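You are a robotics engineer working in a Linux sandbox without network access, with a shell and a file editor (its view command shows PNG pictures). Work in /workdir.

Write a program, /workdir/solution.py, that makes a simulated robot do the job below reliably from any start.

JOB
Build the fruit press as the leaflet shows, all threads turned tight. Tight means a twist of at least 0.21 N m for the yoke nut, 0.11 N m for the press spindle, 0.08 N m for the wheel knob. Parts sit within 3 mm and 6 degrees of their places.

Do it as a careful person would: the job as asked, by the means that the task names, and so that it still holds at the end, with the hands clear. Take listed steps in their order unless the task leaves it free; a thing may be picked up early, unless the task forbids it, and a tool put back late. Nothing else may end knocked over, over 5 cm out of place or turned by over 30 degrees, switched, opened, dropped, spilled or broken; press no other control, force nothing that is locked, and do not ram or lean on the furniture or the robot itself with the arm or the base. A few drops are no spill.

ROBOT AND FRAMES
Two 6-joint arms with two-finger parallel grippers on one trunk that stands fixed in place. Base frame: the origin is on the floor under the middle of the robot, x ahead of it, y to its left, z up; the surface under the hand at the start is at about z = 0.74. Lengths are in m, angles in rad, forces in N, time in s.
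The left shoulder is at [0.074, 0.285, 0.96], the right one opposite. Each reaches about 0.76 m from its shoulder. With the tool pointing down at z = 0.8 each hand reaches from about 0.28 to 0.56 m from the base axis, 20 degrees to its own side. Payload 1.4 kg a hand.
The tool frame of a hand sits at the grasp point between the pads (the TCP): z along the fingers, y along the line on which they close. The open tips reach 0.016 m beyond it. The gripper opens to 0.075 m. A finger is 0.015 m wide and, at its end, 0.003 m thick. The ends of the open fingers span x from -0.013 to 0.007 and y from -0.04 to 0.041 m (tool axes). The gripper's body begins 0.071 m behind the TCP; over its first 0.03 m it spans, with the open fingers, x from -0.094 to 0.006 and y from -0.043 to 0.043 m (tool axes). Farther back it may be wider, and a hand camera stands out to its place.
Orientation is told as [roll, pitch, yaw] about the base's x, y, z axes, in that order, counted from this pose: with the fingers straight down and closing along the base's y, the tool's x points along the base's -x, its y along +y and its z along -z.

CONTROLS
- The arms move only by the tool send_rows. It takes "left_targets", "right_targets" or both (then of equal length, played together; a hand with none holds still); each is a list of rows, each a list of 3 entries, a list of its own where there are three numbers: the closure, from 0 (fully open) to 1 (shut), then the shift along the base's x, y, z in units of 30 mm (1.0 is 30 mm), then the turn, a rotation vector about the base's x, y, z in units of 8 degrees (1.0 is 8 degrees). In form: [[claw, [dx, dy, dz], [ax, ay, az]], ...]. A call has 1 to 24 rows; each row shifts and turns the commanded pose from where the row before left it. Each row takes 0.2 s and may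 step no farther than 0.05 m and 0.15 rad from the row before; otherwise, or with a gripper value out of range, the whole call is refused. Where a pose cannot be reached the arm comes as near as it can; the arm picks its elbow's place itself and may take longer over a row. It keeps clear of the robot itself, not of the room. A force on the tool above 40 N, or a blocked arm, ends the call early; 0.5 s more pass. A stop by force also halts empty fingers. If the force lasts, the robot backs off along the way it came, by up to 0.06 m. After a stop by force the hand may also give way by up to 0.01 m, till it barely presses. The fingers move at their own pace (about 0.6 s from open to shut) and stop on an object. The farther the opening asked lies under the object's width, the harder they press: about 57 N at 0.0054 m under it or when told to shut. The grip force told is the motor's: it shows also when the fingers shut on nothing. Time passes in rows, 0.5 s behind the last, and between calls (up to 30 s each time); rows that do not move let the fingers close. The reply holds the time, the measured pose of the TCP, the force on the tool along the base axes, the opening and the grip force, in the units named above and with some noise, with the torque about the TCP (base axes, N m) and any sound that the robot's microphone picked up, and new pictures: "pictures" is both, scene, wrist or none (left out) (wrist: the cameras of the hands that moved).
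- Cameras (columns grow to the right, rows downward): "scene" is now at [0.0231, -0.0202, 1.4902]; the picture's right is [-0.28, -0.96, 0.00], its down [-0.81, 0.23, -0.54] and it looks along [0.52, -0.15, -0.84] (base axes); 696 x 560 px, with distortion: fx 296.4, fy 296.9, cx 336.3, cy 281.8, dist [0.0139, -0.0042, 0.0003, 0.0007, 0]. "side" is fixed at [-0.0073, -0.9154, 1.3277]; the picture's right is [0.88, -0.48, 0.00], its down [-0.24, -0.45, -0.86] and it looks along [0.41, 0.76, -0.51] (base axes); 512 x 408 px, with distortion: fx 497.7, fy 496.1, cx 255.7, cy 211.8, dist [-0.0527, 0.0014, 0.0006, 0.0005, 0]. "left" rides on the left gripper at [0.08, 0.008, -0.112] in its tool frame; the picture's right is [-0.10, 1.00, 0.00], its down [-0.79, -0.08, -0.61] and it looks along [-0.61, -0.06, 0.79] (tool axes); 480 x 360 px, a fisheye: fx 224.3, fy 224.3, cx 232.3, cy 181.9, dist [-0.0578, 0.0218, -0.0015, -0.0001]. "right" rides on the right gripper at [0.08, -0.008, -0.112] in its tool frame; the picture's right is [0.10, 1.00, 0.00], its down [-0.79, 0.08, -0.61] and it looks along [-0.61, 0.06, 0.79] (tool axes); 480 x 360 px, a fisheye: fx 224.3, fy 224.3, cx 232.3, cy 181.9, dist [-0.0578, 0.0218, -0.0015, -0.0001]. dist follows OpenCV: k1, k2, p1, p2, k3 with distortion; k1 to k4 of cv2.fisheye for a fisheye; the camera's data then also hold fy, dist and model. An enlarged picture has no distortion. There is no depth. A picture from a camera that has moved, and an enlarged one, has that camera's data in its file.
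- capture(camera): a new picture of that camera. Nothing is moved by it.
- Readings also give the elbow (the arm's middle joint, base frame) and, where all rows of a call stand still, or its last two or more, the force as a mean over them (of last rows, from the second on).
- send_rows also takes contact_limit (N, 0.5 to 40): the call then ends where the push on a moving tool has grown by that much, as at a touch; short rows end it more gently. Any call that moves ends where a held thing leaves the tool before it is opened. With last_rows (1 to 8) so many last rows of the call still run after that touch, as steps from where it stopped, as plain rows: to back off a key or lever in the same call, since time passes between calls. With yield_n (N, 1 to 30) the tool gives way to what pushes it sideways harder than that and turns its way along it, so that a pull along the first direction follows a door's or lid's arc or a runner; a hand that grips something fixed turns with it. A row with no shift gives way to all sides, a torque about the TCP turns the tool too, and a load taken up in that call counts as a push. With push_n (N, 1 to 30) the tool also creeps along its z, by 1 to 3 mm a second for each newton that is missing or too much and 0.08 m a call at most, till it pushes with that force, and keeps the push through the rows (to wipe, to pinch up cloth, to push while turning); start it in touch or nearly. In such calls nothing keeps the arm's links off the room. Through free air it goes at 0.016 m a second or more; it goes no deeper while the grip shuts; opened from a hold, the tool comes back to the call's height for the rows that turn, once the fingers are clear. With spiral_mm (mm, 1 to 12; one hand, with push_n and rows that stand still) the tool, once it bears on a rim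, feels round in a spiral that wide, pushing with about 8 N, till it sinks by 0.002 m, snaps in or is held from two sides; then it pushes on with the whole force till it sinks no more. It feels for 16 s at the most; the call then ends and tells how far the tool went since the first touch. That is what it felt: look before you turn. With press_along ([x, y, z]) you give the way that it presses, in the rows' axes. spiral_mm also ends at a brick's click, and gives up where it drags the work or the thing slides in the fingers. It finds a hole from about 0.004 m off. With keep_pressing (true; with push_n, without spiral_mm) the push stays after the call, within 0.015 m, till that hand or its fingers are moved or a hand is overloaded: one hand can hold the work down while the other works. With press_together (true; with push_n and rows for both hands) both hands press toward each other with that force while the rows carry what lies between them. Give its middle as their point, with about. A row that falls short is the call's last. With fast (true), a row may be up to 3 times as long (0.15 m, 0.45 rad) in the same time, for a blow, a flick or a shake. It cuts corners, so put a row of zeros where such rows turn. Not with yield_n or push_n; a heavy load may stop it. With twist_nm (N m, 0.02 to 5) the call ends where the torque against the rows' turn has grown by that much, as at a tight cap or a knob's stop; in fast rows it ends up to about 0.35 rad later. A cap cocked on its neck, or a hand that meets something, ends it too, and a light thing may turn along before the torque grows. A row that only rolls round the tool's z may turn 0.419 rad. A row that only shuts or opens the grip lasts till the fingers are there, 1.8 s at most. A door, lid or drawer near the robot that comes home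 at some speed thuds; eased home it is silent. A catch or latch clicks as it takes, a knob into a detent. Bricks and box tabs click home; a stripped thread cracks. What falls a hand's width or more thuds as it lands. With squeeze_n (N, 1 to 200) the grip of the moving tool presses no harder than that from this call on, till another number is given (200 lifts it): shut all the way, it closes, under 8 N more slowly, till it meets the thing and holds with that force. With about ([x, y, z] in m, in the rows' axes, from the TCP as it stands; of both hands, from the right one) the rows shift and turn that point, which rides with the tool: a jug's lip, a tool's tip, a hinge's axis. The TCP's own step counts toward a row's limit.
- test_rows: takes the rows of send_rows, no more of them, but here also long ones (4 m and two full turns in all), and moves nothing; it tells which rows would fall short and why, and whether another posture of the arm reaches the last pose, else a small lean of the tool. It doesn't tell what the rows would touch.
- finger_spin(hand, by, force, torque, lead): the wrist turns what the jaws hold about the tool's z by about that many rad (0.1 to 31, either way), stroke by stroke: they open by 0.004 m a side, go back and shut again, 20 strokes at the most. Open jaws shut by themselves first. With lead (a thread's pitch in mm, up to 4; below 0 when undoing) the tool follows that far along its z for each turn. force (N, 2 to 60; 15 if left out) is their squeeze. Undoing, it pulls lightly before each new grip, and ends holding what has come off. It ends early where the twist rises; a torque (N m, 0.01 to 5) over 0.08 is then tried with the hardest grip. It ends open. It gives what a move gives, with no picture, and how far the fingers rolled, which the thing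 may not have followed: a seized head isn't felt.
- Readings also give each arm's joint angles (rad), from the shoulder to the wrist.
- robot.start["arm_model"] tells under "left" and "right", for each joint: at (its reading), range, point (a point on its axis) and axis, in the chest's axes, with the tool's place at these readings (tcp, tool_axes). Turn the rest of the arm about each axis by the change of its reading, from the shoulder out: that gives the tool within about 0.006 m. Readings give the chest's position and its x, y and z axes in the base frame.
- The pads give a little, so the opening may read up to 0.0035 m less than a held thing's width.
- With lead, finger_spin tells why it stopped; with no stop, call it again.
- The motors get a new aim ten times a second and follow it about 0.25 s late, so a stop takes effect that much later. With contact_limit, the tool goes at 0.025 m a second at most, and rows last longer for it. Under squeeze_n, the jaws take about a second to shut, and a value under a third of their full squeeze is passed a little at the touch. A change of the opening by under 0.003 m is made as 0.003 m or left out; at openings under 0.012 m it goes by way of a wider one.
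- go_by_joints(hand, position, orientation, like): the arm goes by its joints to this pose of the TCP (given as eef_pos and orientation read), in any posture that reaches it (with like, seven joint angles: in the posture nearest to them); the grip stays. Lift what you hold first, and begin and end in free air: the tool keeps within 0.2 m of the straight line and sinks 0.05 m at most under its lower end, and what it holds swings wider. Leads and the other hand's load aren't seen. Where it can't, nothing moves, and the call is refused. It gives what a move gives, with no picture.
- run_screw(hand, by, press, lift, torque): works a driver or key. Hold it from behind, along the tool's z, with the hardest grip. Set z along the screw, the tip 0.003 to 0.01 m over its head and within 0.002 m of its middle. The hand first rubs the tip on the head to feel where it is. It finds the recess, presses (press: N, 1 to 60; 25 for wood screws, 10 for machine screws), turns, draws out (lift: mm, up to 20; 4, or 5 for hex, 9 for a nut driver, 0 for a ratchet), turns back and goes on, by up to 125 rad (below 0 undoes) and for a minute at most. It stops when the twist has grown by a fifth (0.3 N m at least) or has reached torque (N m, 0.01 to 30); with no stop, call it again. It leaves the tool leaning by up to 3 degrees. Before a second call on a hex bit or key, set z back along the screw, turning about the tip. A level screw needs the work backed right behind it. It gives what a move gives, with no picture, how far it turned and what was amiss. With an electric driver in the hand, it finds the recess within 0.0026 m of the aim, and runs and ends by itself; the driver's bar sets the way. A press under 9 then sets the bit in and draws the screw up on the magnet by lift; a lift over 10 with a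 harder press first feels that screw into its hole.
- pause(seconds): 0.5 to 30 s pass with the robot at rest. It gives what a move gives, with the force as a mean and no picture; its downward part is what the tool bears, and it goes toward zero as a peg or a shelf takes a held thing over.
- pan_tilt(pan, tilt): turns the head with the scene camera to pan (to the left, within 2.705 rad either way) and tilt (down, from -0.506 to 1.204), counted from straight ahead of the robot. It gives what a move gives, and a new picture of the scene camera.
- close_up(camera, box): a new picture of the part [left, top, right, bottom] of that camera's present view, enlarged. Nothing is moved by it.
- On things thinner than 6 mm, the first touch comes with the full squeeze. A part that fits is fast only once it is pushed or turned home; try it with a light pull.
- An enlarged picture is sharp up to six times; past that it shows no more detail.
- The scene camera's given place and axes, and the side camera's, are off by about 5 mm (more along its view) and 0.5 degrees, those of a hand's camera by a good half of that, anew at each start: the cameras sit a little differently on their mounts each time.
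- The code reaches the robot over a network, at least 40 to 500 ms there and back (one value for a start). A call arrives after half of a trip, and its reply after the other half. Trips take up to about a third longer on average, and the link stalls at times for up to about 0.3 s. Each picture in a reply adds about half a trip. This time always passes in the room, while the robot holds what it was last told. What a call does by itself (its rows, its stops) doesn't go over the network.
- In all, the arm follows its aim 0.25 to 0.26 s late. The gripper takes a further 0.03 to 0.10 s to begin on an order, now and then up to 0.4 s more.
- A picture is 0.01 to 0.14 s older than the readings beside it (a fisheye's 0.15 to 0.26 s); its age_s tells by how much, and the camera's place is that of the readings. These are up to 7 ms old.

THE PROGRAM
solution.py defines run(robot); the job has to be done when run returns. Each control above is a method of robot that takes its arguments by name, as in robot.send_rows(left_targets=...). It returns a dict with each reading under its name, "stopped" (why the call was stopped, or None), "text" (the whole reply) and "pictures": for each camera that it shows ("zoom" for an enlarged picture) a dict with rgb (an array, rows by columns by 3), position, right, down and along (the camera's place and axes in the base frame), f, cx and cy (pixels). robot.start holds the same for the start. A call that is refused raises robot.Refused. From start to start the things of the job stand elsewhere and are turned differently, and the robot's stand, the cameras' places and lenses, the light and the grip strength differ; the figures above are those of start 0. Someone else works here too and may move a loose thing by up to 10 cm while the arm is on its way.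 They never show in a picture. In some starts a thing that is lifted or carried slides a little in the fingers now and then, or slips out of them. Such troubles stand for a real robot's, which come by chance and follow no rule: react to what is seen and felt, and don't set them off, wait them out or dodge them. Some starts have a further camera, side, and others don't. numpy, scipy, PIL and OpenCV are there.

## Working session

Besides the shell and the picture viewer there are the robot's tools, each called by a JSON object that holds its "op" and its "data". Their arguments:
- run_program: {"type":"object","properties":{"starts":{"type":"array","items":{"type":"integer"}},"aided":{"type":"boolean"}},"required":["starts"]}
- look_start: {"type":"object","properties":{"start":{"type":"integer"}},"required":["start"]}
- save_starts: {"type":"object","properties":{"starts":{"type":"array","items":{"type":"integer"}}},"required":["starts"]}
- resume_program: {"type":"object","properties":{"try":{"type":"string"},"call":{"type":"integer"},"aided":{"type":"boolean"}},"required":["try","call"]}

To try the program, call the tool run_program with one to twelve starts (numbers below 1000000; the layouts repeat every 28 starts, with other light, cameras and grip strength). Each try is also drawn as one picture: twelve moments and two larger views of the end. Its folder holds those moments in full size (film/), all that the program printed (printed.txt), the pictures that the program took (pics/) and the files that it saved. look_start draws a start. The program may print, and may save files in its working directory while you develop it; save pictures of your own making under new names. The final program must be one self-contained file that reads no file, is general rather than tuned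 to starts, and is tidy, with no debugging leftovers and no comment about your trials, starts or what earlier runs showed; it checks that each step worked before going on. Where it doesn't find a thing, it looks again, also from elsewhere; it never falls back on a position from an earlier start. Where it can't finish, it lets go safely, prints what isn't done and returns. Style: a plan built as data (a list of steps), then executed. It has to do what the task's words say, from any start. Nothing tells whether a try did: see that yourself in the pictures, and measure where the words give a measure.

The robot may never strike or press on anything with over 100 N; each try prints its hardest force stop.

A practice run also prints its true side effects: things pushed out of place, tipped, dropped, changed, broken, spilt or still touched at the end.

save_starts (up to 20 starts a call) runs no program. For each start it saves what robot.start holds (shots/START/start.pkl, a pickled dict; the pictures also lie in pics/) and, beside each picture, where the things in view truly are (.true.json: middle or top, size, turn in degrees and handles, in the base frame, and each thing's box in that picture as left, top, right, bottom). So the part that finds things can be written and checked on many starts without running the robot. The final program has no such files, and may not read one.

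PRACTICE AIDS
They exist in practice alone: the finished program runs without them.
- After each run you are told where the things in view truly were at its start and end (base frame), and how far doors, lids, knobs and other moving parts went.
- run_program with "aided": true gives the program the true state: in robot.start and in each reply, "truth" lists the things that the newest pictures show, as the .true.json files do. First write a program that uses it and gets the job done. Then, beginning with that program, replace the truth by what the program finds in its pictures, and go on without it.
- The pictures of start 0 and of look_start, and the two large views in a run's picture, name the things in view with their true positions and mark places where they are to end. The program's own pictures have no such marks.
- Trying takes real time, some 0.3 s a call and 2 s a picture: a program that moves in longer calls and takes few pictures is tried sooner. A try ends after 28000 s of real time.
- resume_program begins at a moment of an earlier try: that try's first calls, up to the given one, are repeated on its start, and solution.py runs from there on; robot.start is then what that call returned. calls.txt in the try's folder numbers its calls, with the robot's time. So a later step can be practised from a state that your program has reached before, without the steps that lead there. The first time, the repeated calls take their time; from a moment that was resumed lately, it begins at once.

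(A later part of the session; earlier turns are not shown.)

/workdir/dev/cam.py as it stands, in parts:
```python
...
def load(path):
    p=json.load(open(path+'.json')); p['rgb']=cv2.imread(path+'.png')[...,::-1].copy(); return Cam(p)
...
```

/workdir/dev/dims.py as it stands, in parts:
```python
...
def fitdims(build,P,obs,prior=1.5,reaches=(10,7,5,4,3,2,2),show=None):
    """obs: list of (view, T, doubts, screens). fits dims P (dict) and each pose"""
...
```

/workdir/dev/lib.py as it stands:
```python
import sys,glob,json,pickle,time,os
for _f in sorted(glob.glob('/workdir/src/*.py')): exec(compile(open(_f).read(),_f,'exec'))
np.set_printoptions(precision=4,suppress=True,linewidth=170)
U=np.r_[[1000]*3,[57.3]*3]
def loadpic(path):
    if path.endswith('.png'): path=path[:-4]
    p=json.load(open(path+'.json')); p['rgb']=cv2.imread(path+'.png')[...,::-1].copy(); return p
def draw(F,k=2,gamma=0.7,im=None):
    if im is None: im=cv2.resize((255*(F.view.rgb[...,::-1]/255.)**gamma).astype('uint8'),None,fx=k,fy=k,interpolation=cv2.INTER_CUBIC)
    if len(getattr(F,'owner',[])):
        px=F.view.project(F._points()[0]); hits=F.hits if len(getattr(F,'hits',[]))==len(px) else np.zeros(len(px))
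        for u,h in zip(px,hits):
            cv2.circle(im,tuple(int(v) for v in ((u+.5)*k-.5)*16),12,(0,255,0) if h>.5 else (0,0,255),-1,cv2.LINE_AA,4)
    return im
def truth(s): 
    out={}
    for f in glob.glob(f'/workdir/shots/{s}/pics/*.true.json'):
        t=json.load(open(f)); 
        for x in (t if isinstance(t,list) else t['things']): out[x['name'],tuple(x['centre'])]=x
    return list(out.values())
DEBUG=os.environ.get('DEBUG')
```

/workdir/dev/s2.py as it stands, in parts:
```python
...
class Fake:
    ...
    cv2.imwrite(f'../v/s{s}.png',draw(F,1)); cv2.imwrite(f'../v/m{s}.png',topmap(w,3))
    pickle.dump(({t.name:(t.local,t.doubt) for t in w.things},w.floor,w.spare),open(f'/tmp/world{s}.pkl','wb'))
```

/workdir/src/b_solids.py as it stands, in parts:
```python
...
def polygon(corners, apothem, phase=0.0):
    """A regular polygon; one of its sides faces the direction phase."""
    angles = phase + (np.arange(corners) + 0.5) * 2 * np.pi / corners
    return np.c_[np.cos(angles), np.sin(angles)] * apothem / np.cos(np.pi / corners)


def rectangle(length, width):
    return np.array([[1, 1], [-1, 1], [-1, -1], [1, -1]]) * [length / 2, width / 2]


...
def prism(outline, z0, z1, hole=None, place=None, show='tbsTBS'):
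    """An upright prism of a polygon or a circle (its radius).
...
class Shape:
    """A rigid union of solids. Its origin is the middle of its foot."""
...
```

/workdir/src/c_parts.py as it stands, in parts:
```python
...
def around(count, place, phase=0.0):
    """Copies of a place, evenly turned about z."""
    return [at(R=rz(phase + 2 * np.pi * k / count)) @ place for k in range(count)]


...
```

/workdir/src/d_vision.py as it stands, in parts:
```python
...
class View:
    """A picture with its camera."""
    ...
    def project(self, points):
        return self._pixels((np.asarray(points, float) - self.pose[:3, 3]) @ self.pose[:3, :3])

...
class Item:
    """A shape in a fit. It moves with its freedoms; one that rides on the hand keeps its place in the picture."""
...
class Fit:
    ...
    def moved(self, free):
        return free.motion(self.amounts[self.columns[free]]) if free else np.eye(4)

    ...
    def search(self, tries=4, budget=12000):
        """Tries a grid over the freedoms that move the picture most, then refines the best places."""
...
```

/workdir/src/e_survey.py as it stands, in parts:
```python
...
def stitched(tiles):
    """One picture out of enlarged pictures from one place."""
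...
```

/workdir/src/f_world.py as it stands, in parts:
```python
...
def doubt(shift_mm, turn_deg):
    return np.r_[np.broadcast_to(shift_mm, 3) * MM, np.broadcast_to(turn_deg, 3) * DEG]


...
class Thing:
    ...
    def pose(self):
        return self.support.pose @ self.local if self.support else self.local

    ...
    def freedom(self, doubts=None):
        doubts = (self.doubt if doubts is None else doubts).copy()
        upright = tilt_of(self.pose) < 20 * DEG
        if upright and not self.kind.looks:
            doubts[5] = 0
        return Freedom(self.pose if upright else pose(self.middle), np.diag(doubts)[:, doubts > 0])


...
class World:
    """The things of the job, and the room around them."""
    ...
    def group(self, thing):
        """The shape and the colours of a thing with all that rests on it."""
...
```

View /workdir/v/a.png

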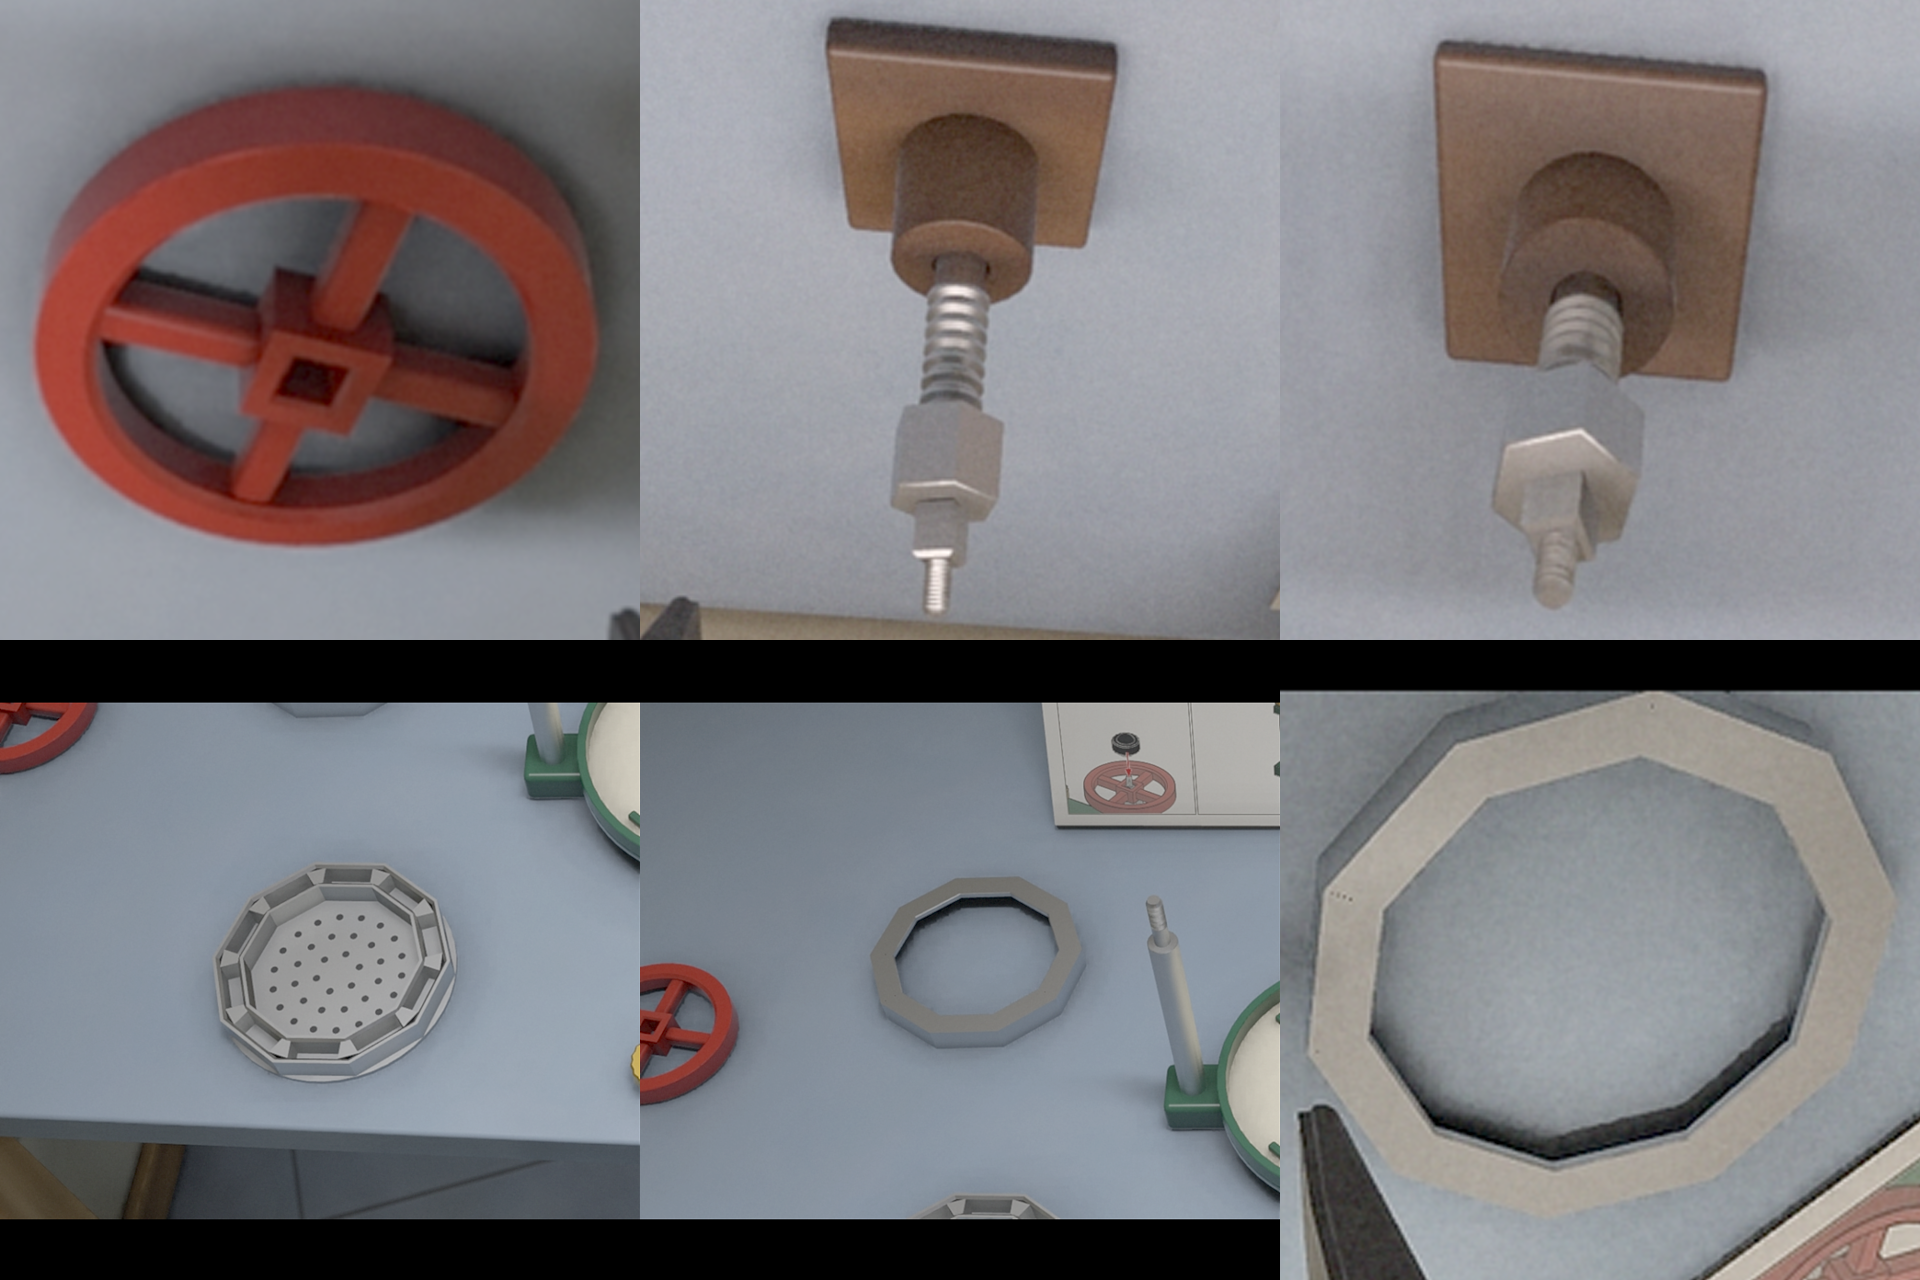

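```bash
cd /workdir/dev && export OMP_NUM_THREADS=1 OPENBLAS_NUM_THREADS=1 && sed -i "s#pickle.dump(({t.name:(t.local,t.doubt) for t in w.things},w.floor,w.spare),open(f'/tmp/world{s}.pkl','wb'))#pickle.dump(({t.name:(t.local,t.doubt) for t in w.things},w.floor,w.spare,H.error),open(f'/tmp/world{s}.pkl','wb'))#" s2.py && cat > allsurvey.sh <<'EOF'
export OMP_NUM_THREADS=1 OPENBLAS_NUM_THREADS=1; cd /workdir/dev
python3 s2.py 008_start{0..9} > /tmp/sa.txt 2>&1 & python3 s2.py 008_start{10,11} 011_start{12..19} > /tmp/sb.txt 2>&1; wait; cat /tmp/sa.txt /tmp/sb.txt | sed 's/array//g'
EOF
bash allsurvey.sh
```

```text
008_start0 6.9 missing [] match 85 90 65 86 92 92 68 72 92 85 73 86 60 70 77 79 70 77 73 75 73 77 74 yaw 75 err [4. 5.] 10.0 [([120., 195.]), ([579., 361.])]
008_start1 6.4 missing [] match 84 90 68 80 92 94 71 69 70 73 67 85 53 77 79 80 77 84 76 90 88 70 57 yaw 81 err [93.  5.] 523.0 [([126., 179.]), ([557., 383.])]
008_start2 6.8 missing [] match 86 89 68 85 92 94 72 69 88 82 77 87 58 83 91 91 89 79 82 80 77 76 80 yaw 89 err [-6.  5.] 11.0 [([ 97., 172.]), ([538., 395.])]
008_start3 6.8 missing [] match 84 92 67 83 93 92 78 71 89 78 74 83 64 78 78 81 74 75 77 78 72 65 66 yaw 72 err [6. 1.] 10.0 [([143., 236.]), ([587., 405.])]
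008_start4 6.6 missing [] match 86 92 65 87 93 93 71 70 92 76 77 85 66 82 76 80 72 73 82 80 78 78 82 yaw 92 err [-2.  1.] 10.0 [([113., 205.]), ([618., 399.])]
008_start5 6.2 missing [] match 84 92 65 79 88 93 69 68 86 75 66 77 57 77 72 76 82 83 69 65 60 68 74 yaw 72 err [2. 7.] 10.0 [([ 70., 159.]), ([549., 424.])]
008_start6 6.8 missing [] match 86 91 68 83 93 90 73 68 90 77 70 87 61 76 72 71 71 73 75 54 59 72 64 yaw 83 err [ 6. 14.] 10.0 [([107., 186.]), ([542., 369.])]
008_start7 6.9 missing ['second nut', 'knob'] match 87 91 64 86 91 90 75 71 65 81 0 0 61 72 75 73 70 73 78 75 77 73 74 yaw 82 err [ 74. -44.] 336.0 [([ 75., 234.]), ([592., 405.])]
008_start8 6.4 missing [] match 86 91 70 88 92 93 75 73 92 82 77 86 66 78 74 82 70 76 75 76 70 70 75 yaw 71 err [ 3. -2.] 11.0 [([135., 183.]), ([546., 361.])]
008_start9 7.1 missing [] match 85 93 67 85 89 95 69 69 88 84 76 85 64 75 94 89 82 83 83 84 81 81 84 yaw 72 err [ 4. -2.] 10.0 [([100., 167.]), ([587., 377.])]
008_start10 7.1 missing [] match 86 93 60 82 90 93 69 68 85 76 70 84 65 82 84 82 81 77 79 81 79 81 75 yaw 71 err [-1. -6.] 11.0 [([ 83., 176.]), ([614., 383.])]
008_start11 6.9 missing [] match 86 93 65 84 91 89 83 69 93 78 74 84 66 71 75 74 74 77 76 76 75 72 79 yaw 89 err [5. 6.] 11.0 [([ 87., 191.]), ([586., 345.])]
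011_start12 9.5 missing ['hand wheel'] match 85 93 68 83 89 89 76 0 91 81 72 84 53 78 66 65 59 66 76 71 70 69 77 yaw 130 err [-3. -0.] 8.0 [([123., 152.]), ([691., 483.])]
011_start13 9.7 missing [] match 85 92 65 87 91 92 73 68 89 83 75 81 59 86 82 84 82 88 82 86 84 83 81 yaw 72 err [3. 4.] 10.0 [([ 76., 189.]), ([650., 390.])]
011_start14 7.7 missing [] match 83 92 65 86 93 92 73 70 90 72 64 87 54 79 77 85 77 64 63 62 59 63 68 yaw 71 err [-7.  2.] 10.0 [([134., 227.]), ([546., 387.])]
011_start15 9.8 missing [] match 85 92 66 83 93 92 69 69 86 78 71 84 54 75 79 79 78 81 68 79 79 81 81 yaw 71 err [  4. -13.] 10.0 [([ 73., 173.]), ([635., 392.])]
011_start16 8.7 missing [] match 87 93 64 85 93 90 79 73 89 79 76 83 59 79 73 69 64 78 80 81 81 75 73 yaw 72 err [-4. -0.] 11.0 [([137., 241.]), ([608., 414.])]
Traceback (most recent call last):
  File "/workdir/dev/s2.py", line 22, in <module>
    print(d,round(time.time()-t0,1),'missing',[t.name for t in w.things if not t.located],'match',' '.join(f'{t.match*100:.0f}' for t in w.things),'yaw',round(np.degrees(yaw_of(w.base.pose))),'err',np.mean(errs,0).round(),np.abs(errs-np.mean(errs,0)).max().round(),R.boxes)
                                                                                                                                                                          ~~~~~~^^^^^^^^^^^^^
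  File "/workdir/src/a_geometry.py", line 100, in yaw_of
    return np.arctan2(T[1, 0] - T[0, 1], T[0, 0] + T[1, 1])
                      ~^^^^^^
TypeError: 'NoneType' object is not subscriptable
```

```bash
cd /workdir/dev && export OMP_NUM_THREADS=1 OPENBLAS_NUM_THREADS=1 && cat > d2.py <<'EOF'
from dims import *
import s2
def world(s):
    w=World(); d,fl,sp,err=pickle.load(open(f'/tmp/world{s}.pkl','rb'))
    for t in w.things: t.local,t.doubt=d[t.name]
    R=s2.Fake(f'../runs/{"008" if s<12 else "011"}_start{s}'); v=View(stitched(R.z)); v.pose=v.pose@err; v._edge_maps=None
    return w,v,err
def crop(v,P,r=110):
    c=v.project(P).round().astype(int); lo=np.maximum(c-r,0); hi=lo+2*r
    u=View.__new__(View); u.__dict__.update(v.__dict__); sl=np.s_[lo[1]:hi[1],lo[0]:hi[0]]
    u.rgb=v.rgb[sl].copy(); u.gx=v.gx[sl].copy(); u.gy=v.gy[sl].copy(); u.size=np.array(u.rgb.shape[1::-1]); u.centre=v.centre-lo; return u
O={k:[] for k in('wheel','hoop','holder')}
for s in (0,2,3,4,5,6,8,9,10,11,13,14,15,16):
    w,v,err=world(s)
    for k in O:
        t=getattr(w,k); O[k].append((crop(v,t.middle),t.pose,doubt((2,2,0),(0,0,2)),[]))
w,v,err=world(0)
def head(f,t):
    v=View(loadpic('../runs/'+f)); v.pose=v.pose@err; return (v,t.pose,doubt((2,2,0),(0,0,2)),[])
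def hand(f,t,w=w):
    v=View(loadpic('../runs/'+f)); sh=w.group(t)[0]; c=freedom(pose(t.middle),(20,20,10),(3,3,3)); F=Fit(v,[Item(sh,t.pose)],c).search(10,60000); v.pose=F.moved(c)@v.pose
    return (v,t.pose,doubt(4,2),[])
O['wheel']=[hand('004_start0/pics/052_zoom',w.wheel),head('003_start0/pics/061_zoom',w.wheel)]+O['wheel']
O['hoop']=[head('003_start0/pics/060_zoom',w.hoop),hand('011_start12/pics/005_zoom',(w2:=world(12)[0]).hoop,w2),hand('011_start15/pics/002_zoom',(w2:=world(15)[0]).hoop,w2)]+O['hoop']
O['holder']=[hand('004_start0/pics/036_zoom',w.holder),hand('004_start0/pics/039_zoom',w.holder),head('003_start0/pics/056_zoom',w.holder)]+O['holder']
pickle.dump(O,open('/tmp/O.pkl','wb'))
EOF
cat > d3.py <<'EOF'
from dims import *
O=pickle.load(open('/tmp/O.pkl','rb'))
def wheel(R,r,h,hub,hole,hh,sw,s0,s1):
    return Shape([prism(R,0,h,r),prism(rectangle(hub,hub),0,hh,rectangle(hole,hole))]+[prism(rectangle(r-hub/2,sw),s0,s1,place=p,show='tb') for p in around(4,at((r+hub/2)/2))])
def hoop(R,r,h,t): return Shape([prism(polygon(10,R),t,h,polygon(10,r),show='tTB'),prism(polygon(10,R),0,t,polygon(10,55),show='bs')])
def holder(a,f,R,h,r,r0,r1,z1,z2,hx,z3,sq,z4,r2,z5,dy):
    return Shape([prism(rectangle(a,a),0,f,show='tb'),prism(R,f,h,r,show='tbsT'),prism(r0,f,z1,show='s'),prism(r1,z1,z2,show='bs'),prism(polygon(6,hx),z2,z3,place=at(R=rz(dy*DEG*3))),prism(rectangle(sq,sq),z3,z4,place=at(R=rz(dy*DEG*3))),prism(r2,z4,z5)])
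fitdims(wheel,dict(R=45,r=36,h=12,hub=19,hole=11,hh=12,sw=7,s0=2,s1=10),O['wheel'],show='../v/d1.png',reaches=(7,5,4,3,3,2,2))
fitdims(hoop,dict(R=58.6,r=45.9,h=15,t=12.5),O['hoop'],show='../v/d2.png',reaches=(4,3,3,2,2))
fitdims(holder,dict(a=61,f=7,R=15.5,h=34,r=6.8,r0=5.5,r1=6.8,z1=37,z2=67,hx=11,z3=87,sq=10,z4=97,r2=3,z5=110,dy=0),O['holder'],prior=2.5,show='../v/d3.png',reaches=(7,5,4,3,3,2,2))
cv2.imwrite('../v/a.png',np.vstack([cv2.imread(f'../v/d{k}.png')[:480] for k in(1,2,3)]))
EOF
python3 d2.py && python3 d3.py
```

```text
R=45.8(0.0) r=36.1(0.0) h=12.1(0.1) hub=20.0(0.1) hole=10.2(0.1) hh=13.0(0.1) sw=7.2(0.1) s0=2.9(0.1) s1=9.5(0.1) [np.float32(0.64), np.float32(0.73), np.float32(0.8), np.float32(0.78), np.float32(0.79), np.float32(0.79), np.float32(0.79), np.float32(0.79), np.float32(0.8), np.float32(0.79), np.float32(0.79), np.float32(0.78), np.float32(0.79), np.float32(0.78), np.float32(0.79), np.float32(0.82)]
R=58.4(0.0) r=45.6(0.0) h=14.9(0.1) t=11.9(0.1) [np.float32(0.8), np.float32(0.85), np.float32(0.82), np.float32(0.85), np.float32(0.85), np.float32(0.85), np.float32(0.86), np.float32(0.8), np.float32(0.83), np.float32(0.86), np.float32(0.85), np.float32(0.84), np.float32(0.84), np.float32(0.86), np.float32(0.86), np.float32(0.82), np.float32(0.84)]
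a=59.2(0.1) f=7.5(0.1) R=15.7(0.0) h=33.4(0.1) r=6.4(0.1) r0=6.7(0.1) r1=6.8(0.0) z1=34.2(0.1) z2=70.7(0.1) hx=10.5(0.0) z3=90.4(0.1) sq=11.5(0.1) z4=98.5(0.1) r2=2.2(0.0) z5=114.6(0.2) dy=-0.3(0.1) [np.float32(0.59), np.float32(0.67), np.float32(0.68), np.float32(0.7), np.float32(0.73), np.float32(0.68), np.float32(0.7), np.float32(0.73), np.float32(0.68), np.float32(0.75), np.float32(0.74), np.float32(0.71), np.float32(0.73), np.float32(0.72), np.float32(0.69), np.float32(0.71), np.float32(0.72)]
```

View /workdir/v/a.png

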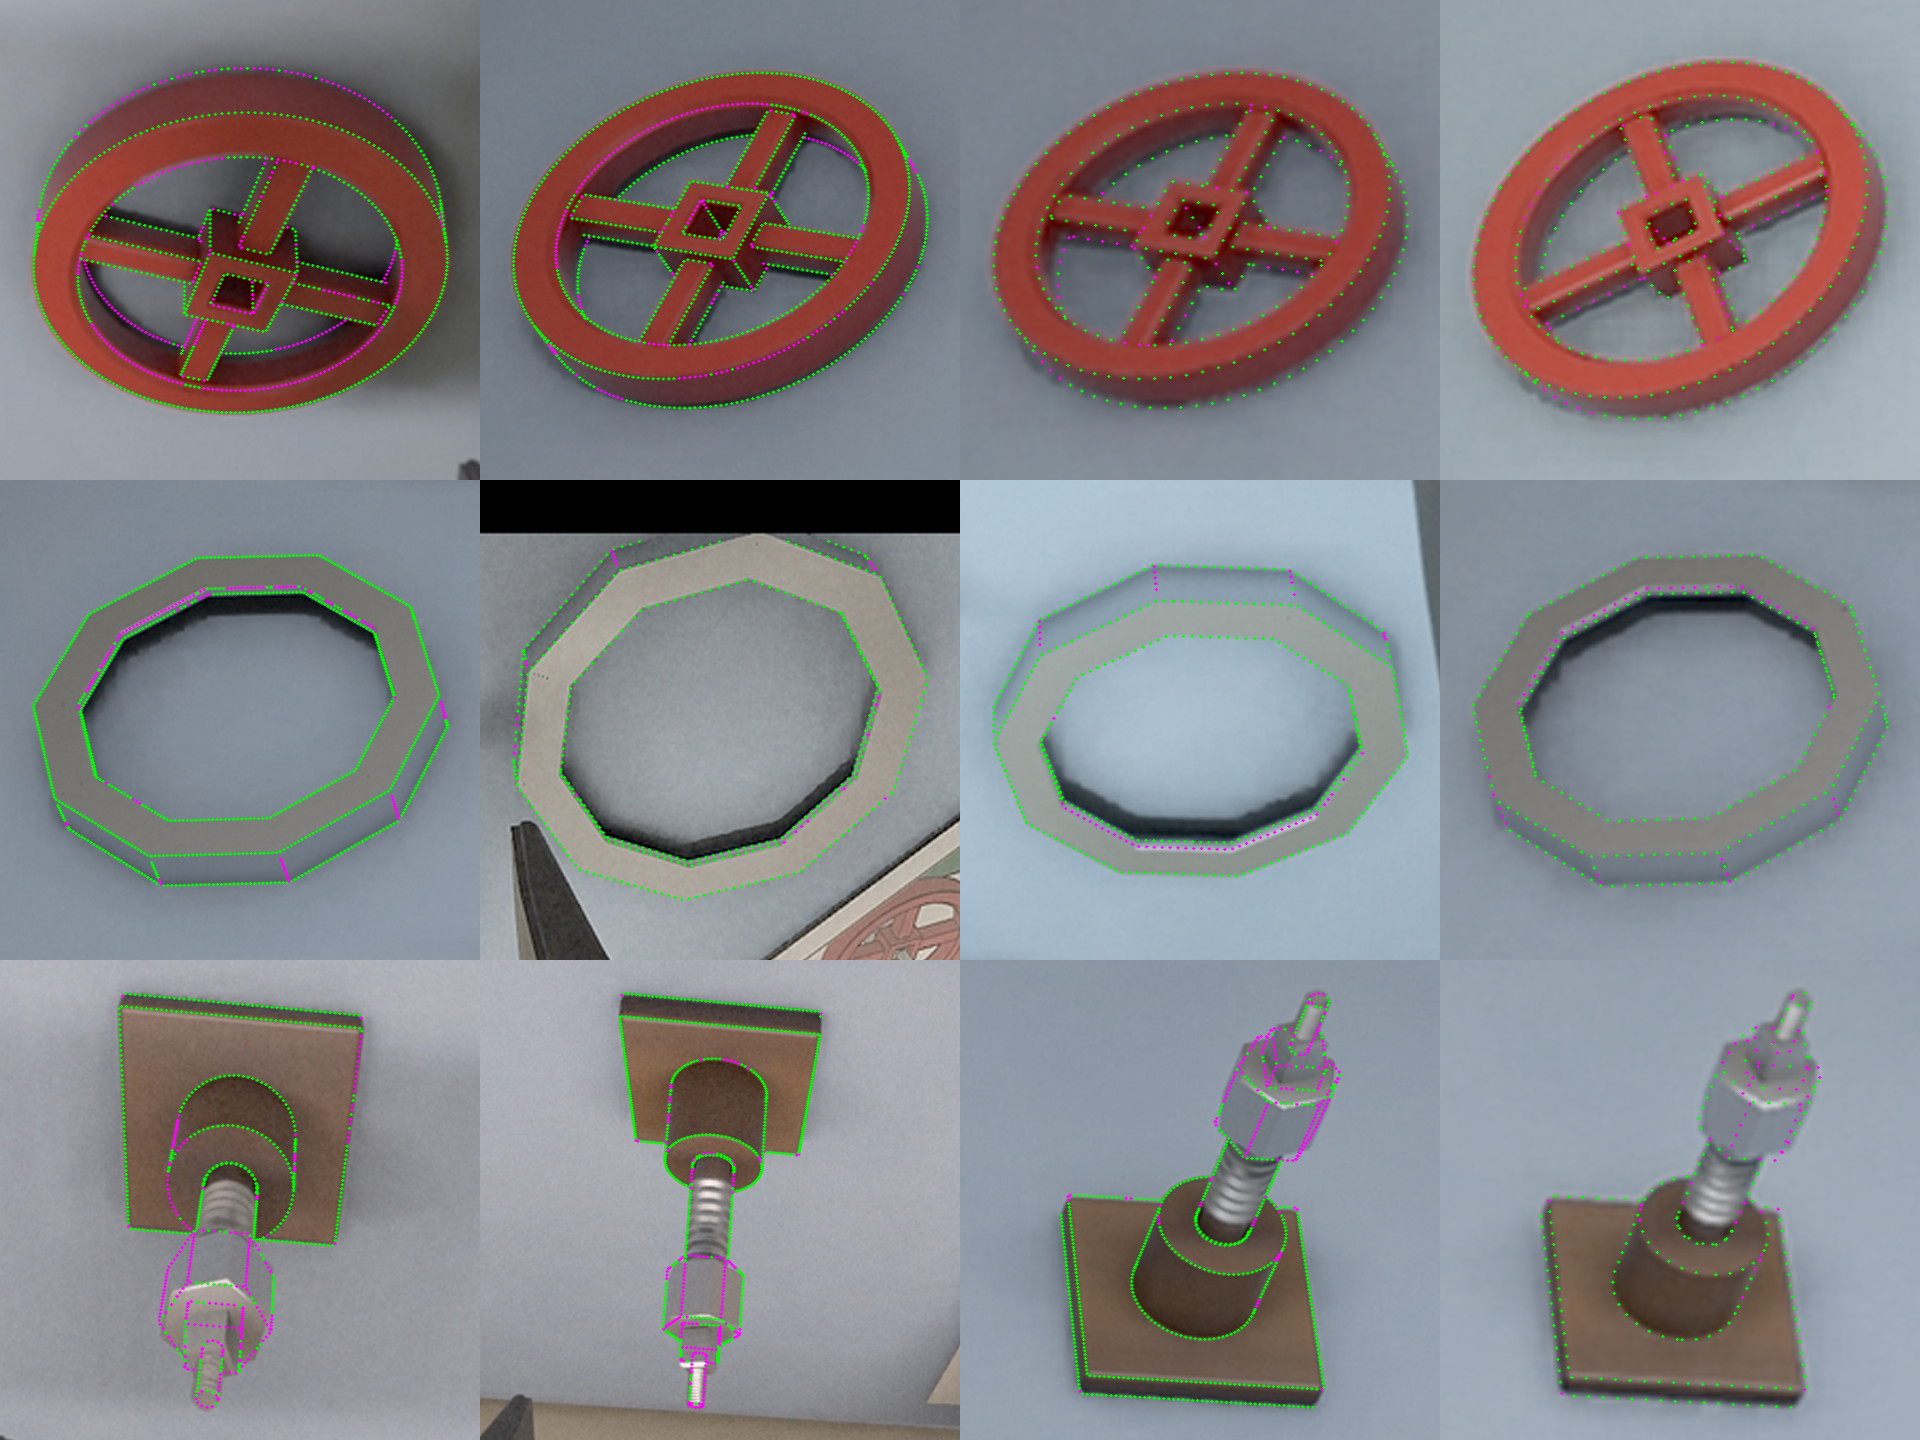

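```bash
cd /workdir/dev && export OMP_NUM_THREADS=1 OPENBLAS_NUM_THREADS=1 && cat > d4.py <<'EOF'
from dims import *
O=pickle.load(open('/tmp/O.pkl','rb'))['holder'][:3]
for yaw in range(0,180,15):
  def holder(r0,r1,z1,z2,hx,z3,sq,z4,r2,z5,dy):
    P=at(R=rz(yaw*DEG+dy*DEG*3))
    return Shape([prism(rectangle(59.2,59.2),0,7.5,show='tb'),prism(15.7,7.5,33.4,6.4,show='tbsT'),prism(r0,7.5,z1,show='s'),prism(r1,z1,z2,show='s'),prism(polygon(6,hx),z2,z3,place=P),prism(rectangle(sq,sq),z3,z4,place=P),prism(r2,z4,z5,show='ts')])
  print(yaw,end=' '); fitdims(holder,dict(r0=5.2,r1=6.6,z1=41,z2=72,hx=9.5,z3=90,sq=9.4,z4=102,r2=2.3,z5=115,dy=0),O,prior=2,show=f'/tmp/y{yaw}.png',reaches=(5,4,3,3,2,2))
EOF
python3 d4.py | sed 's/np.float32//g'
```

```text
0 r0=6.3(0.1) r1=6.9(0.1) z1=41.0(2.0) z2=70.6(0.1) hx=10.2(0.0) z3=90.0(0.1) sq=10.0(0.1) z4=101.8(0.2) r2=2.2(0.1) z5=115.5(0.2) dy=0.1(0.2) [(0.59), (0.69), (0.68)]
15 r0=6.2(0.1) r1=6.9(0.1) z1=41.0(2.0) z2=71.7(0.1) hx=10.8(0.0) z3=90.0(0.1) sq=8.9(0.1) z4=102.3(0.1) r2=2.4(0.1) z5=115.4(0.2) dy=1.3(0.1) [(0.7), (0.73), (0.77)]
30 r0=6.2(0.1) r1=6.9(0.1) z1=41.0(2.0) z2=71.7(0.1) hx=10.8(0.0) z3=90.0(0.1) sq=8.9(0.1) z4=102.3(0.1) r2=2.5(0.1) z5=115.2(0.2) dy=-3.7(0.1) [(0.7), (0.73), (0.77)]
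45 r0=6.2(0.1) r1=6.9(0.1) z1=41.0(2.0) z2=70.9(0.1) hx=10.5(0.0) z3=90.1(0.1) sq=8.8(0.1) z4=102.2(0.1) r2=2.3(0.1) z5=115.4(0.2) dy=-2.6(0.2) [(0.6), (0.67), (0.69)]
60 r0=6.3(0.1) r1=6.9(0.1) z1=41.0(2.0) z2=70.3(0.1) hx=10.2(0.0) z3=89.9(0.1) sq=9.0(0.1) z4=102.3(0.2) r2=2.3(0.1) z5=115.5(0.2) dy=-1.5(0.2) [(0.59), (0.69), (0.65)]
75 r0=6.3(0.1) r1=6.9(0.1) z1=41.0(2.0) z2=71.7(0.1) hx=10.8(0.0) z3=89.8(0.1) sq=10.7(0.1) z4=102.3(0.2) r2=2.3(0.1) z5=115.4(0.2) dy=1.4(0.1) [(0.65), (0.72), (0.73)]
90 r0=6.3(0.1) r1=6.9(0.1) z1=41.0(2.0) z2=71.7(0.1) hx=10.8(0.0) z3=89.9(0.1) sq=10.6(0.1) z4=102.3(0.2) r2=2.3(0.1) z5=115.4(0.2) dy=-3.6(0.1) [(0.65), (0.72), (0.73)]
105 r0=6.2(0.1) r1=6.9(0.1) z1=41.0(2.0) z2=70.5(0.1) hx=10.2(0.0) z3=90.3(0.1) sq=9.0(0.1) z4=102.4(0.1) r2=2.4(0.1) z5=115.5(0.2) dy=0.5(0.2) [(0.62), (0.69), (0.71)]
120 r0=6.2(0.1) r1=6.9(0.1) z1=41.0(2.0) z2=70.4(0.1) hx=10.2(0.0) z3=90.2(0.1) sq=8.9(0.1) z4=102.4(0.1) r2=2.4(0.1) z5=115.4(0.2) dy=-3.7(0.2) [(0.63), (0.69), (0.71)]
135 r0=6.3(0.1) r1=6.9(0.1) z1=41.0(2.0) z2=71.7(0.1) hx=10.8(0.0) z3=89.8(0.1) sq=8.8(0.1) z4=102.4(0.2) r2=2.4(0.1) z5=115.3(0.2) dy=1.3(0.1) [(0.66), (0.72), (0.73)]
150 r0=6.3(0.1) r1=6.9(0.1) z1=41.0(2.0) z2=71.7(0.1) hx=10.9(0.0) z3=89.8(0.1) sq=8.9(0.1) z4=102.5(0.2) r2=2.3(0.1) z5=115.3(0.2) dy=-3.7(0.1) [(0.66), (0.72), (0.73)]
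165 r0=6.3(0.1) r1=6.9(0.1) z1=41.0(2.0) z2=70.4(0.1) hx=10.2(0.0) z3=90.0(0.1) sq=10.5(0.1) z4=101.9(0.2) r2=2.2(0.1) z5=115.5(0.2) dy=0.2(0.2) [(0.58), (0.67), (0.67)]
```

```bash
cd /workdir/dev && python3 -c "
import cv2; cv2.imwrite('../v/a.png',cv2.imread('/tmp/y15.png')[:,:1440])"
```

```text
(no output)
```

View /workdir/v/a.png

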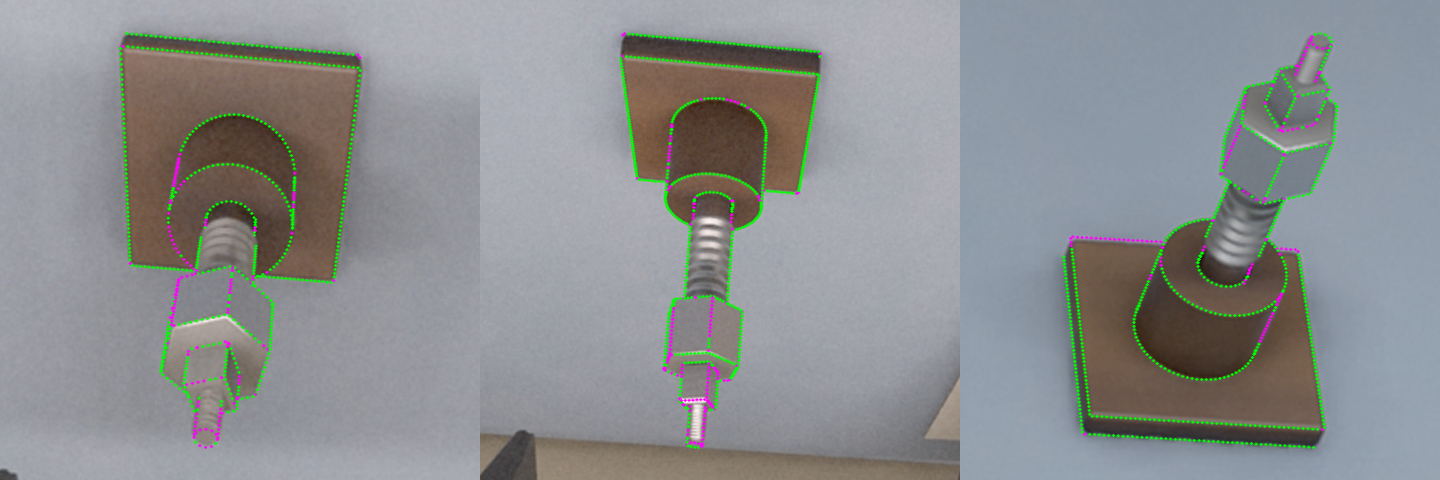

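```bash
cd /workdir; ls; ls src dev runs; wc -l src/*.py
```

```text
dev
mont.py
pics
runs
shots
solution.py
src
start0
v
dev:
O0.pkl
__pycache__
allsurvey.sh
ba.py
ba1.pkl
c1.py
c2.py
cam.py
d1.py
d2.py
d3.py
d4.py
dims.py
e1.py
e1_0.pkl
e1_1.pkl
e1_2.pkl
e1_3.pkl
e2.py
e3.py
f1.py
f2.py
f3.py
g1.py
g2.py
h1.py
kin.py
lib.py
mont_path.py
s1.py
s2.py
shapes_p.py
t1.py
t2.py
t3.py
truthw.py
w1.py

runs:
002_start0
003_start0
004_start0
005_start0
006_start0
007_start0
008_start0
008_start1
008_start10
008_start11
008_start2
008_start3
008_start4
008_start5
008_start6
008_start7
008_start8
008_start9
009_start0
010_start0
010_start1
010_start2
010_start3
011_start12
011_start13
011_start14
011_start15
011_start16
011_start17
011_start18
011_start19

src:
a_geometry.py
b_solids.py
c_parts.py
d_vision.py
e_survey.py
f_world.py
g_head.py
h_arm.py
  173 src/a_geometry.py
  187 src/b_solids.py
  110 src/c_parts.py
  271 src/d_vision.py
  106 src/e_survey.py
  221 src/f_world.py
   55 src/g_head.py
  228 src/h_arm.py
 1351 total
```

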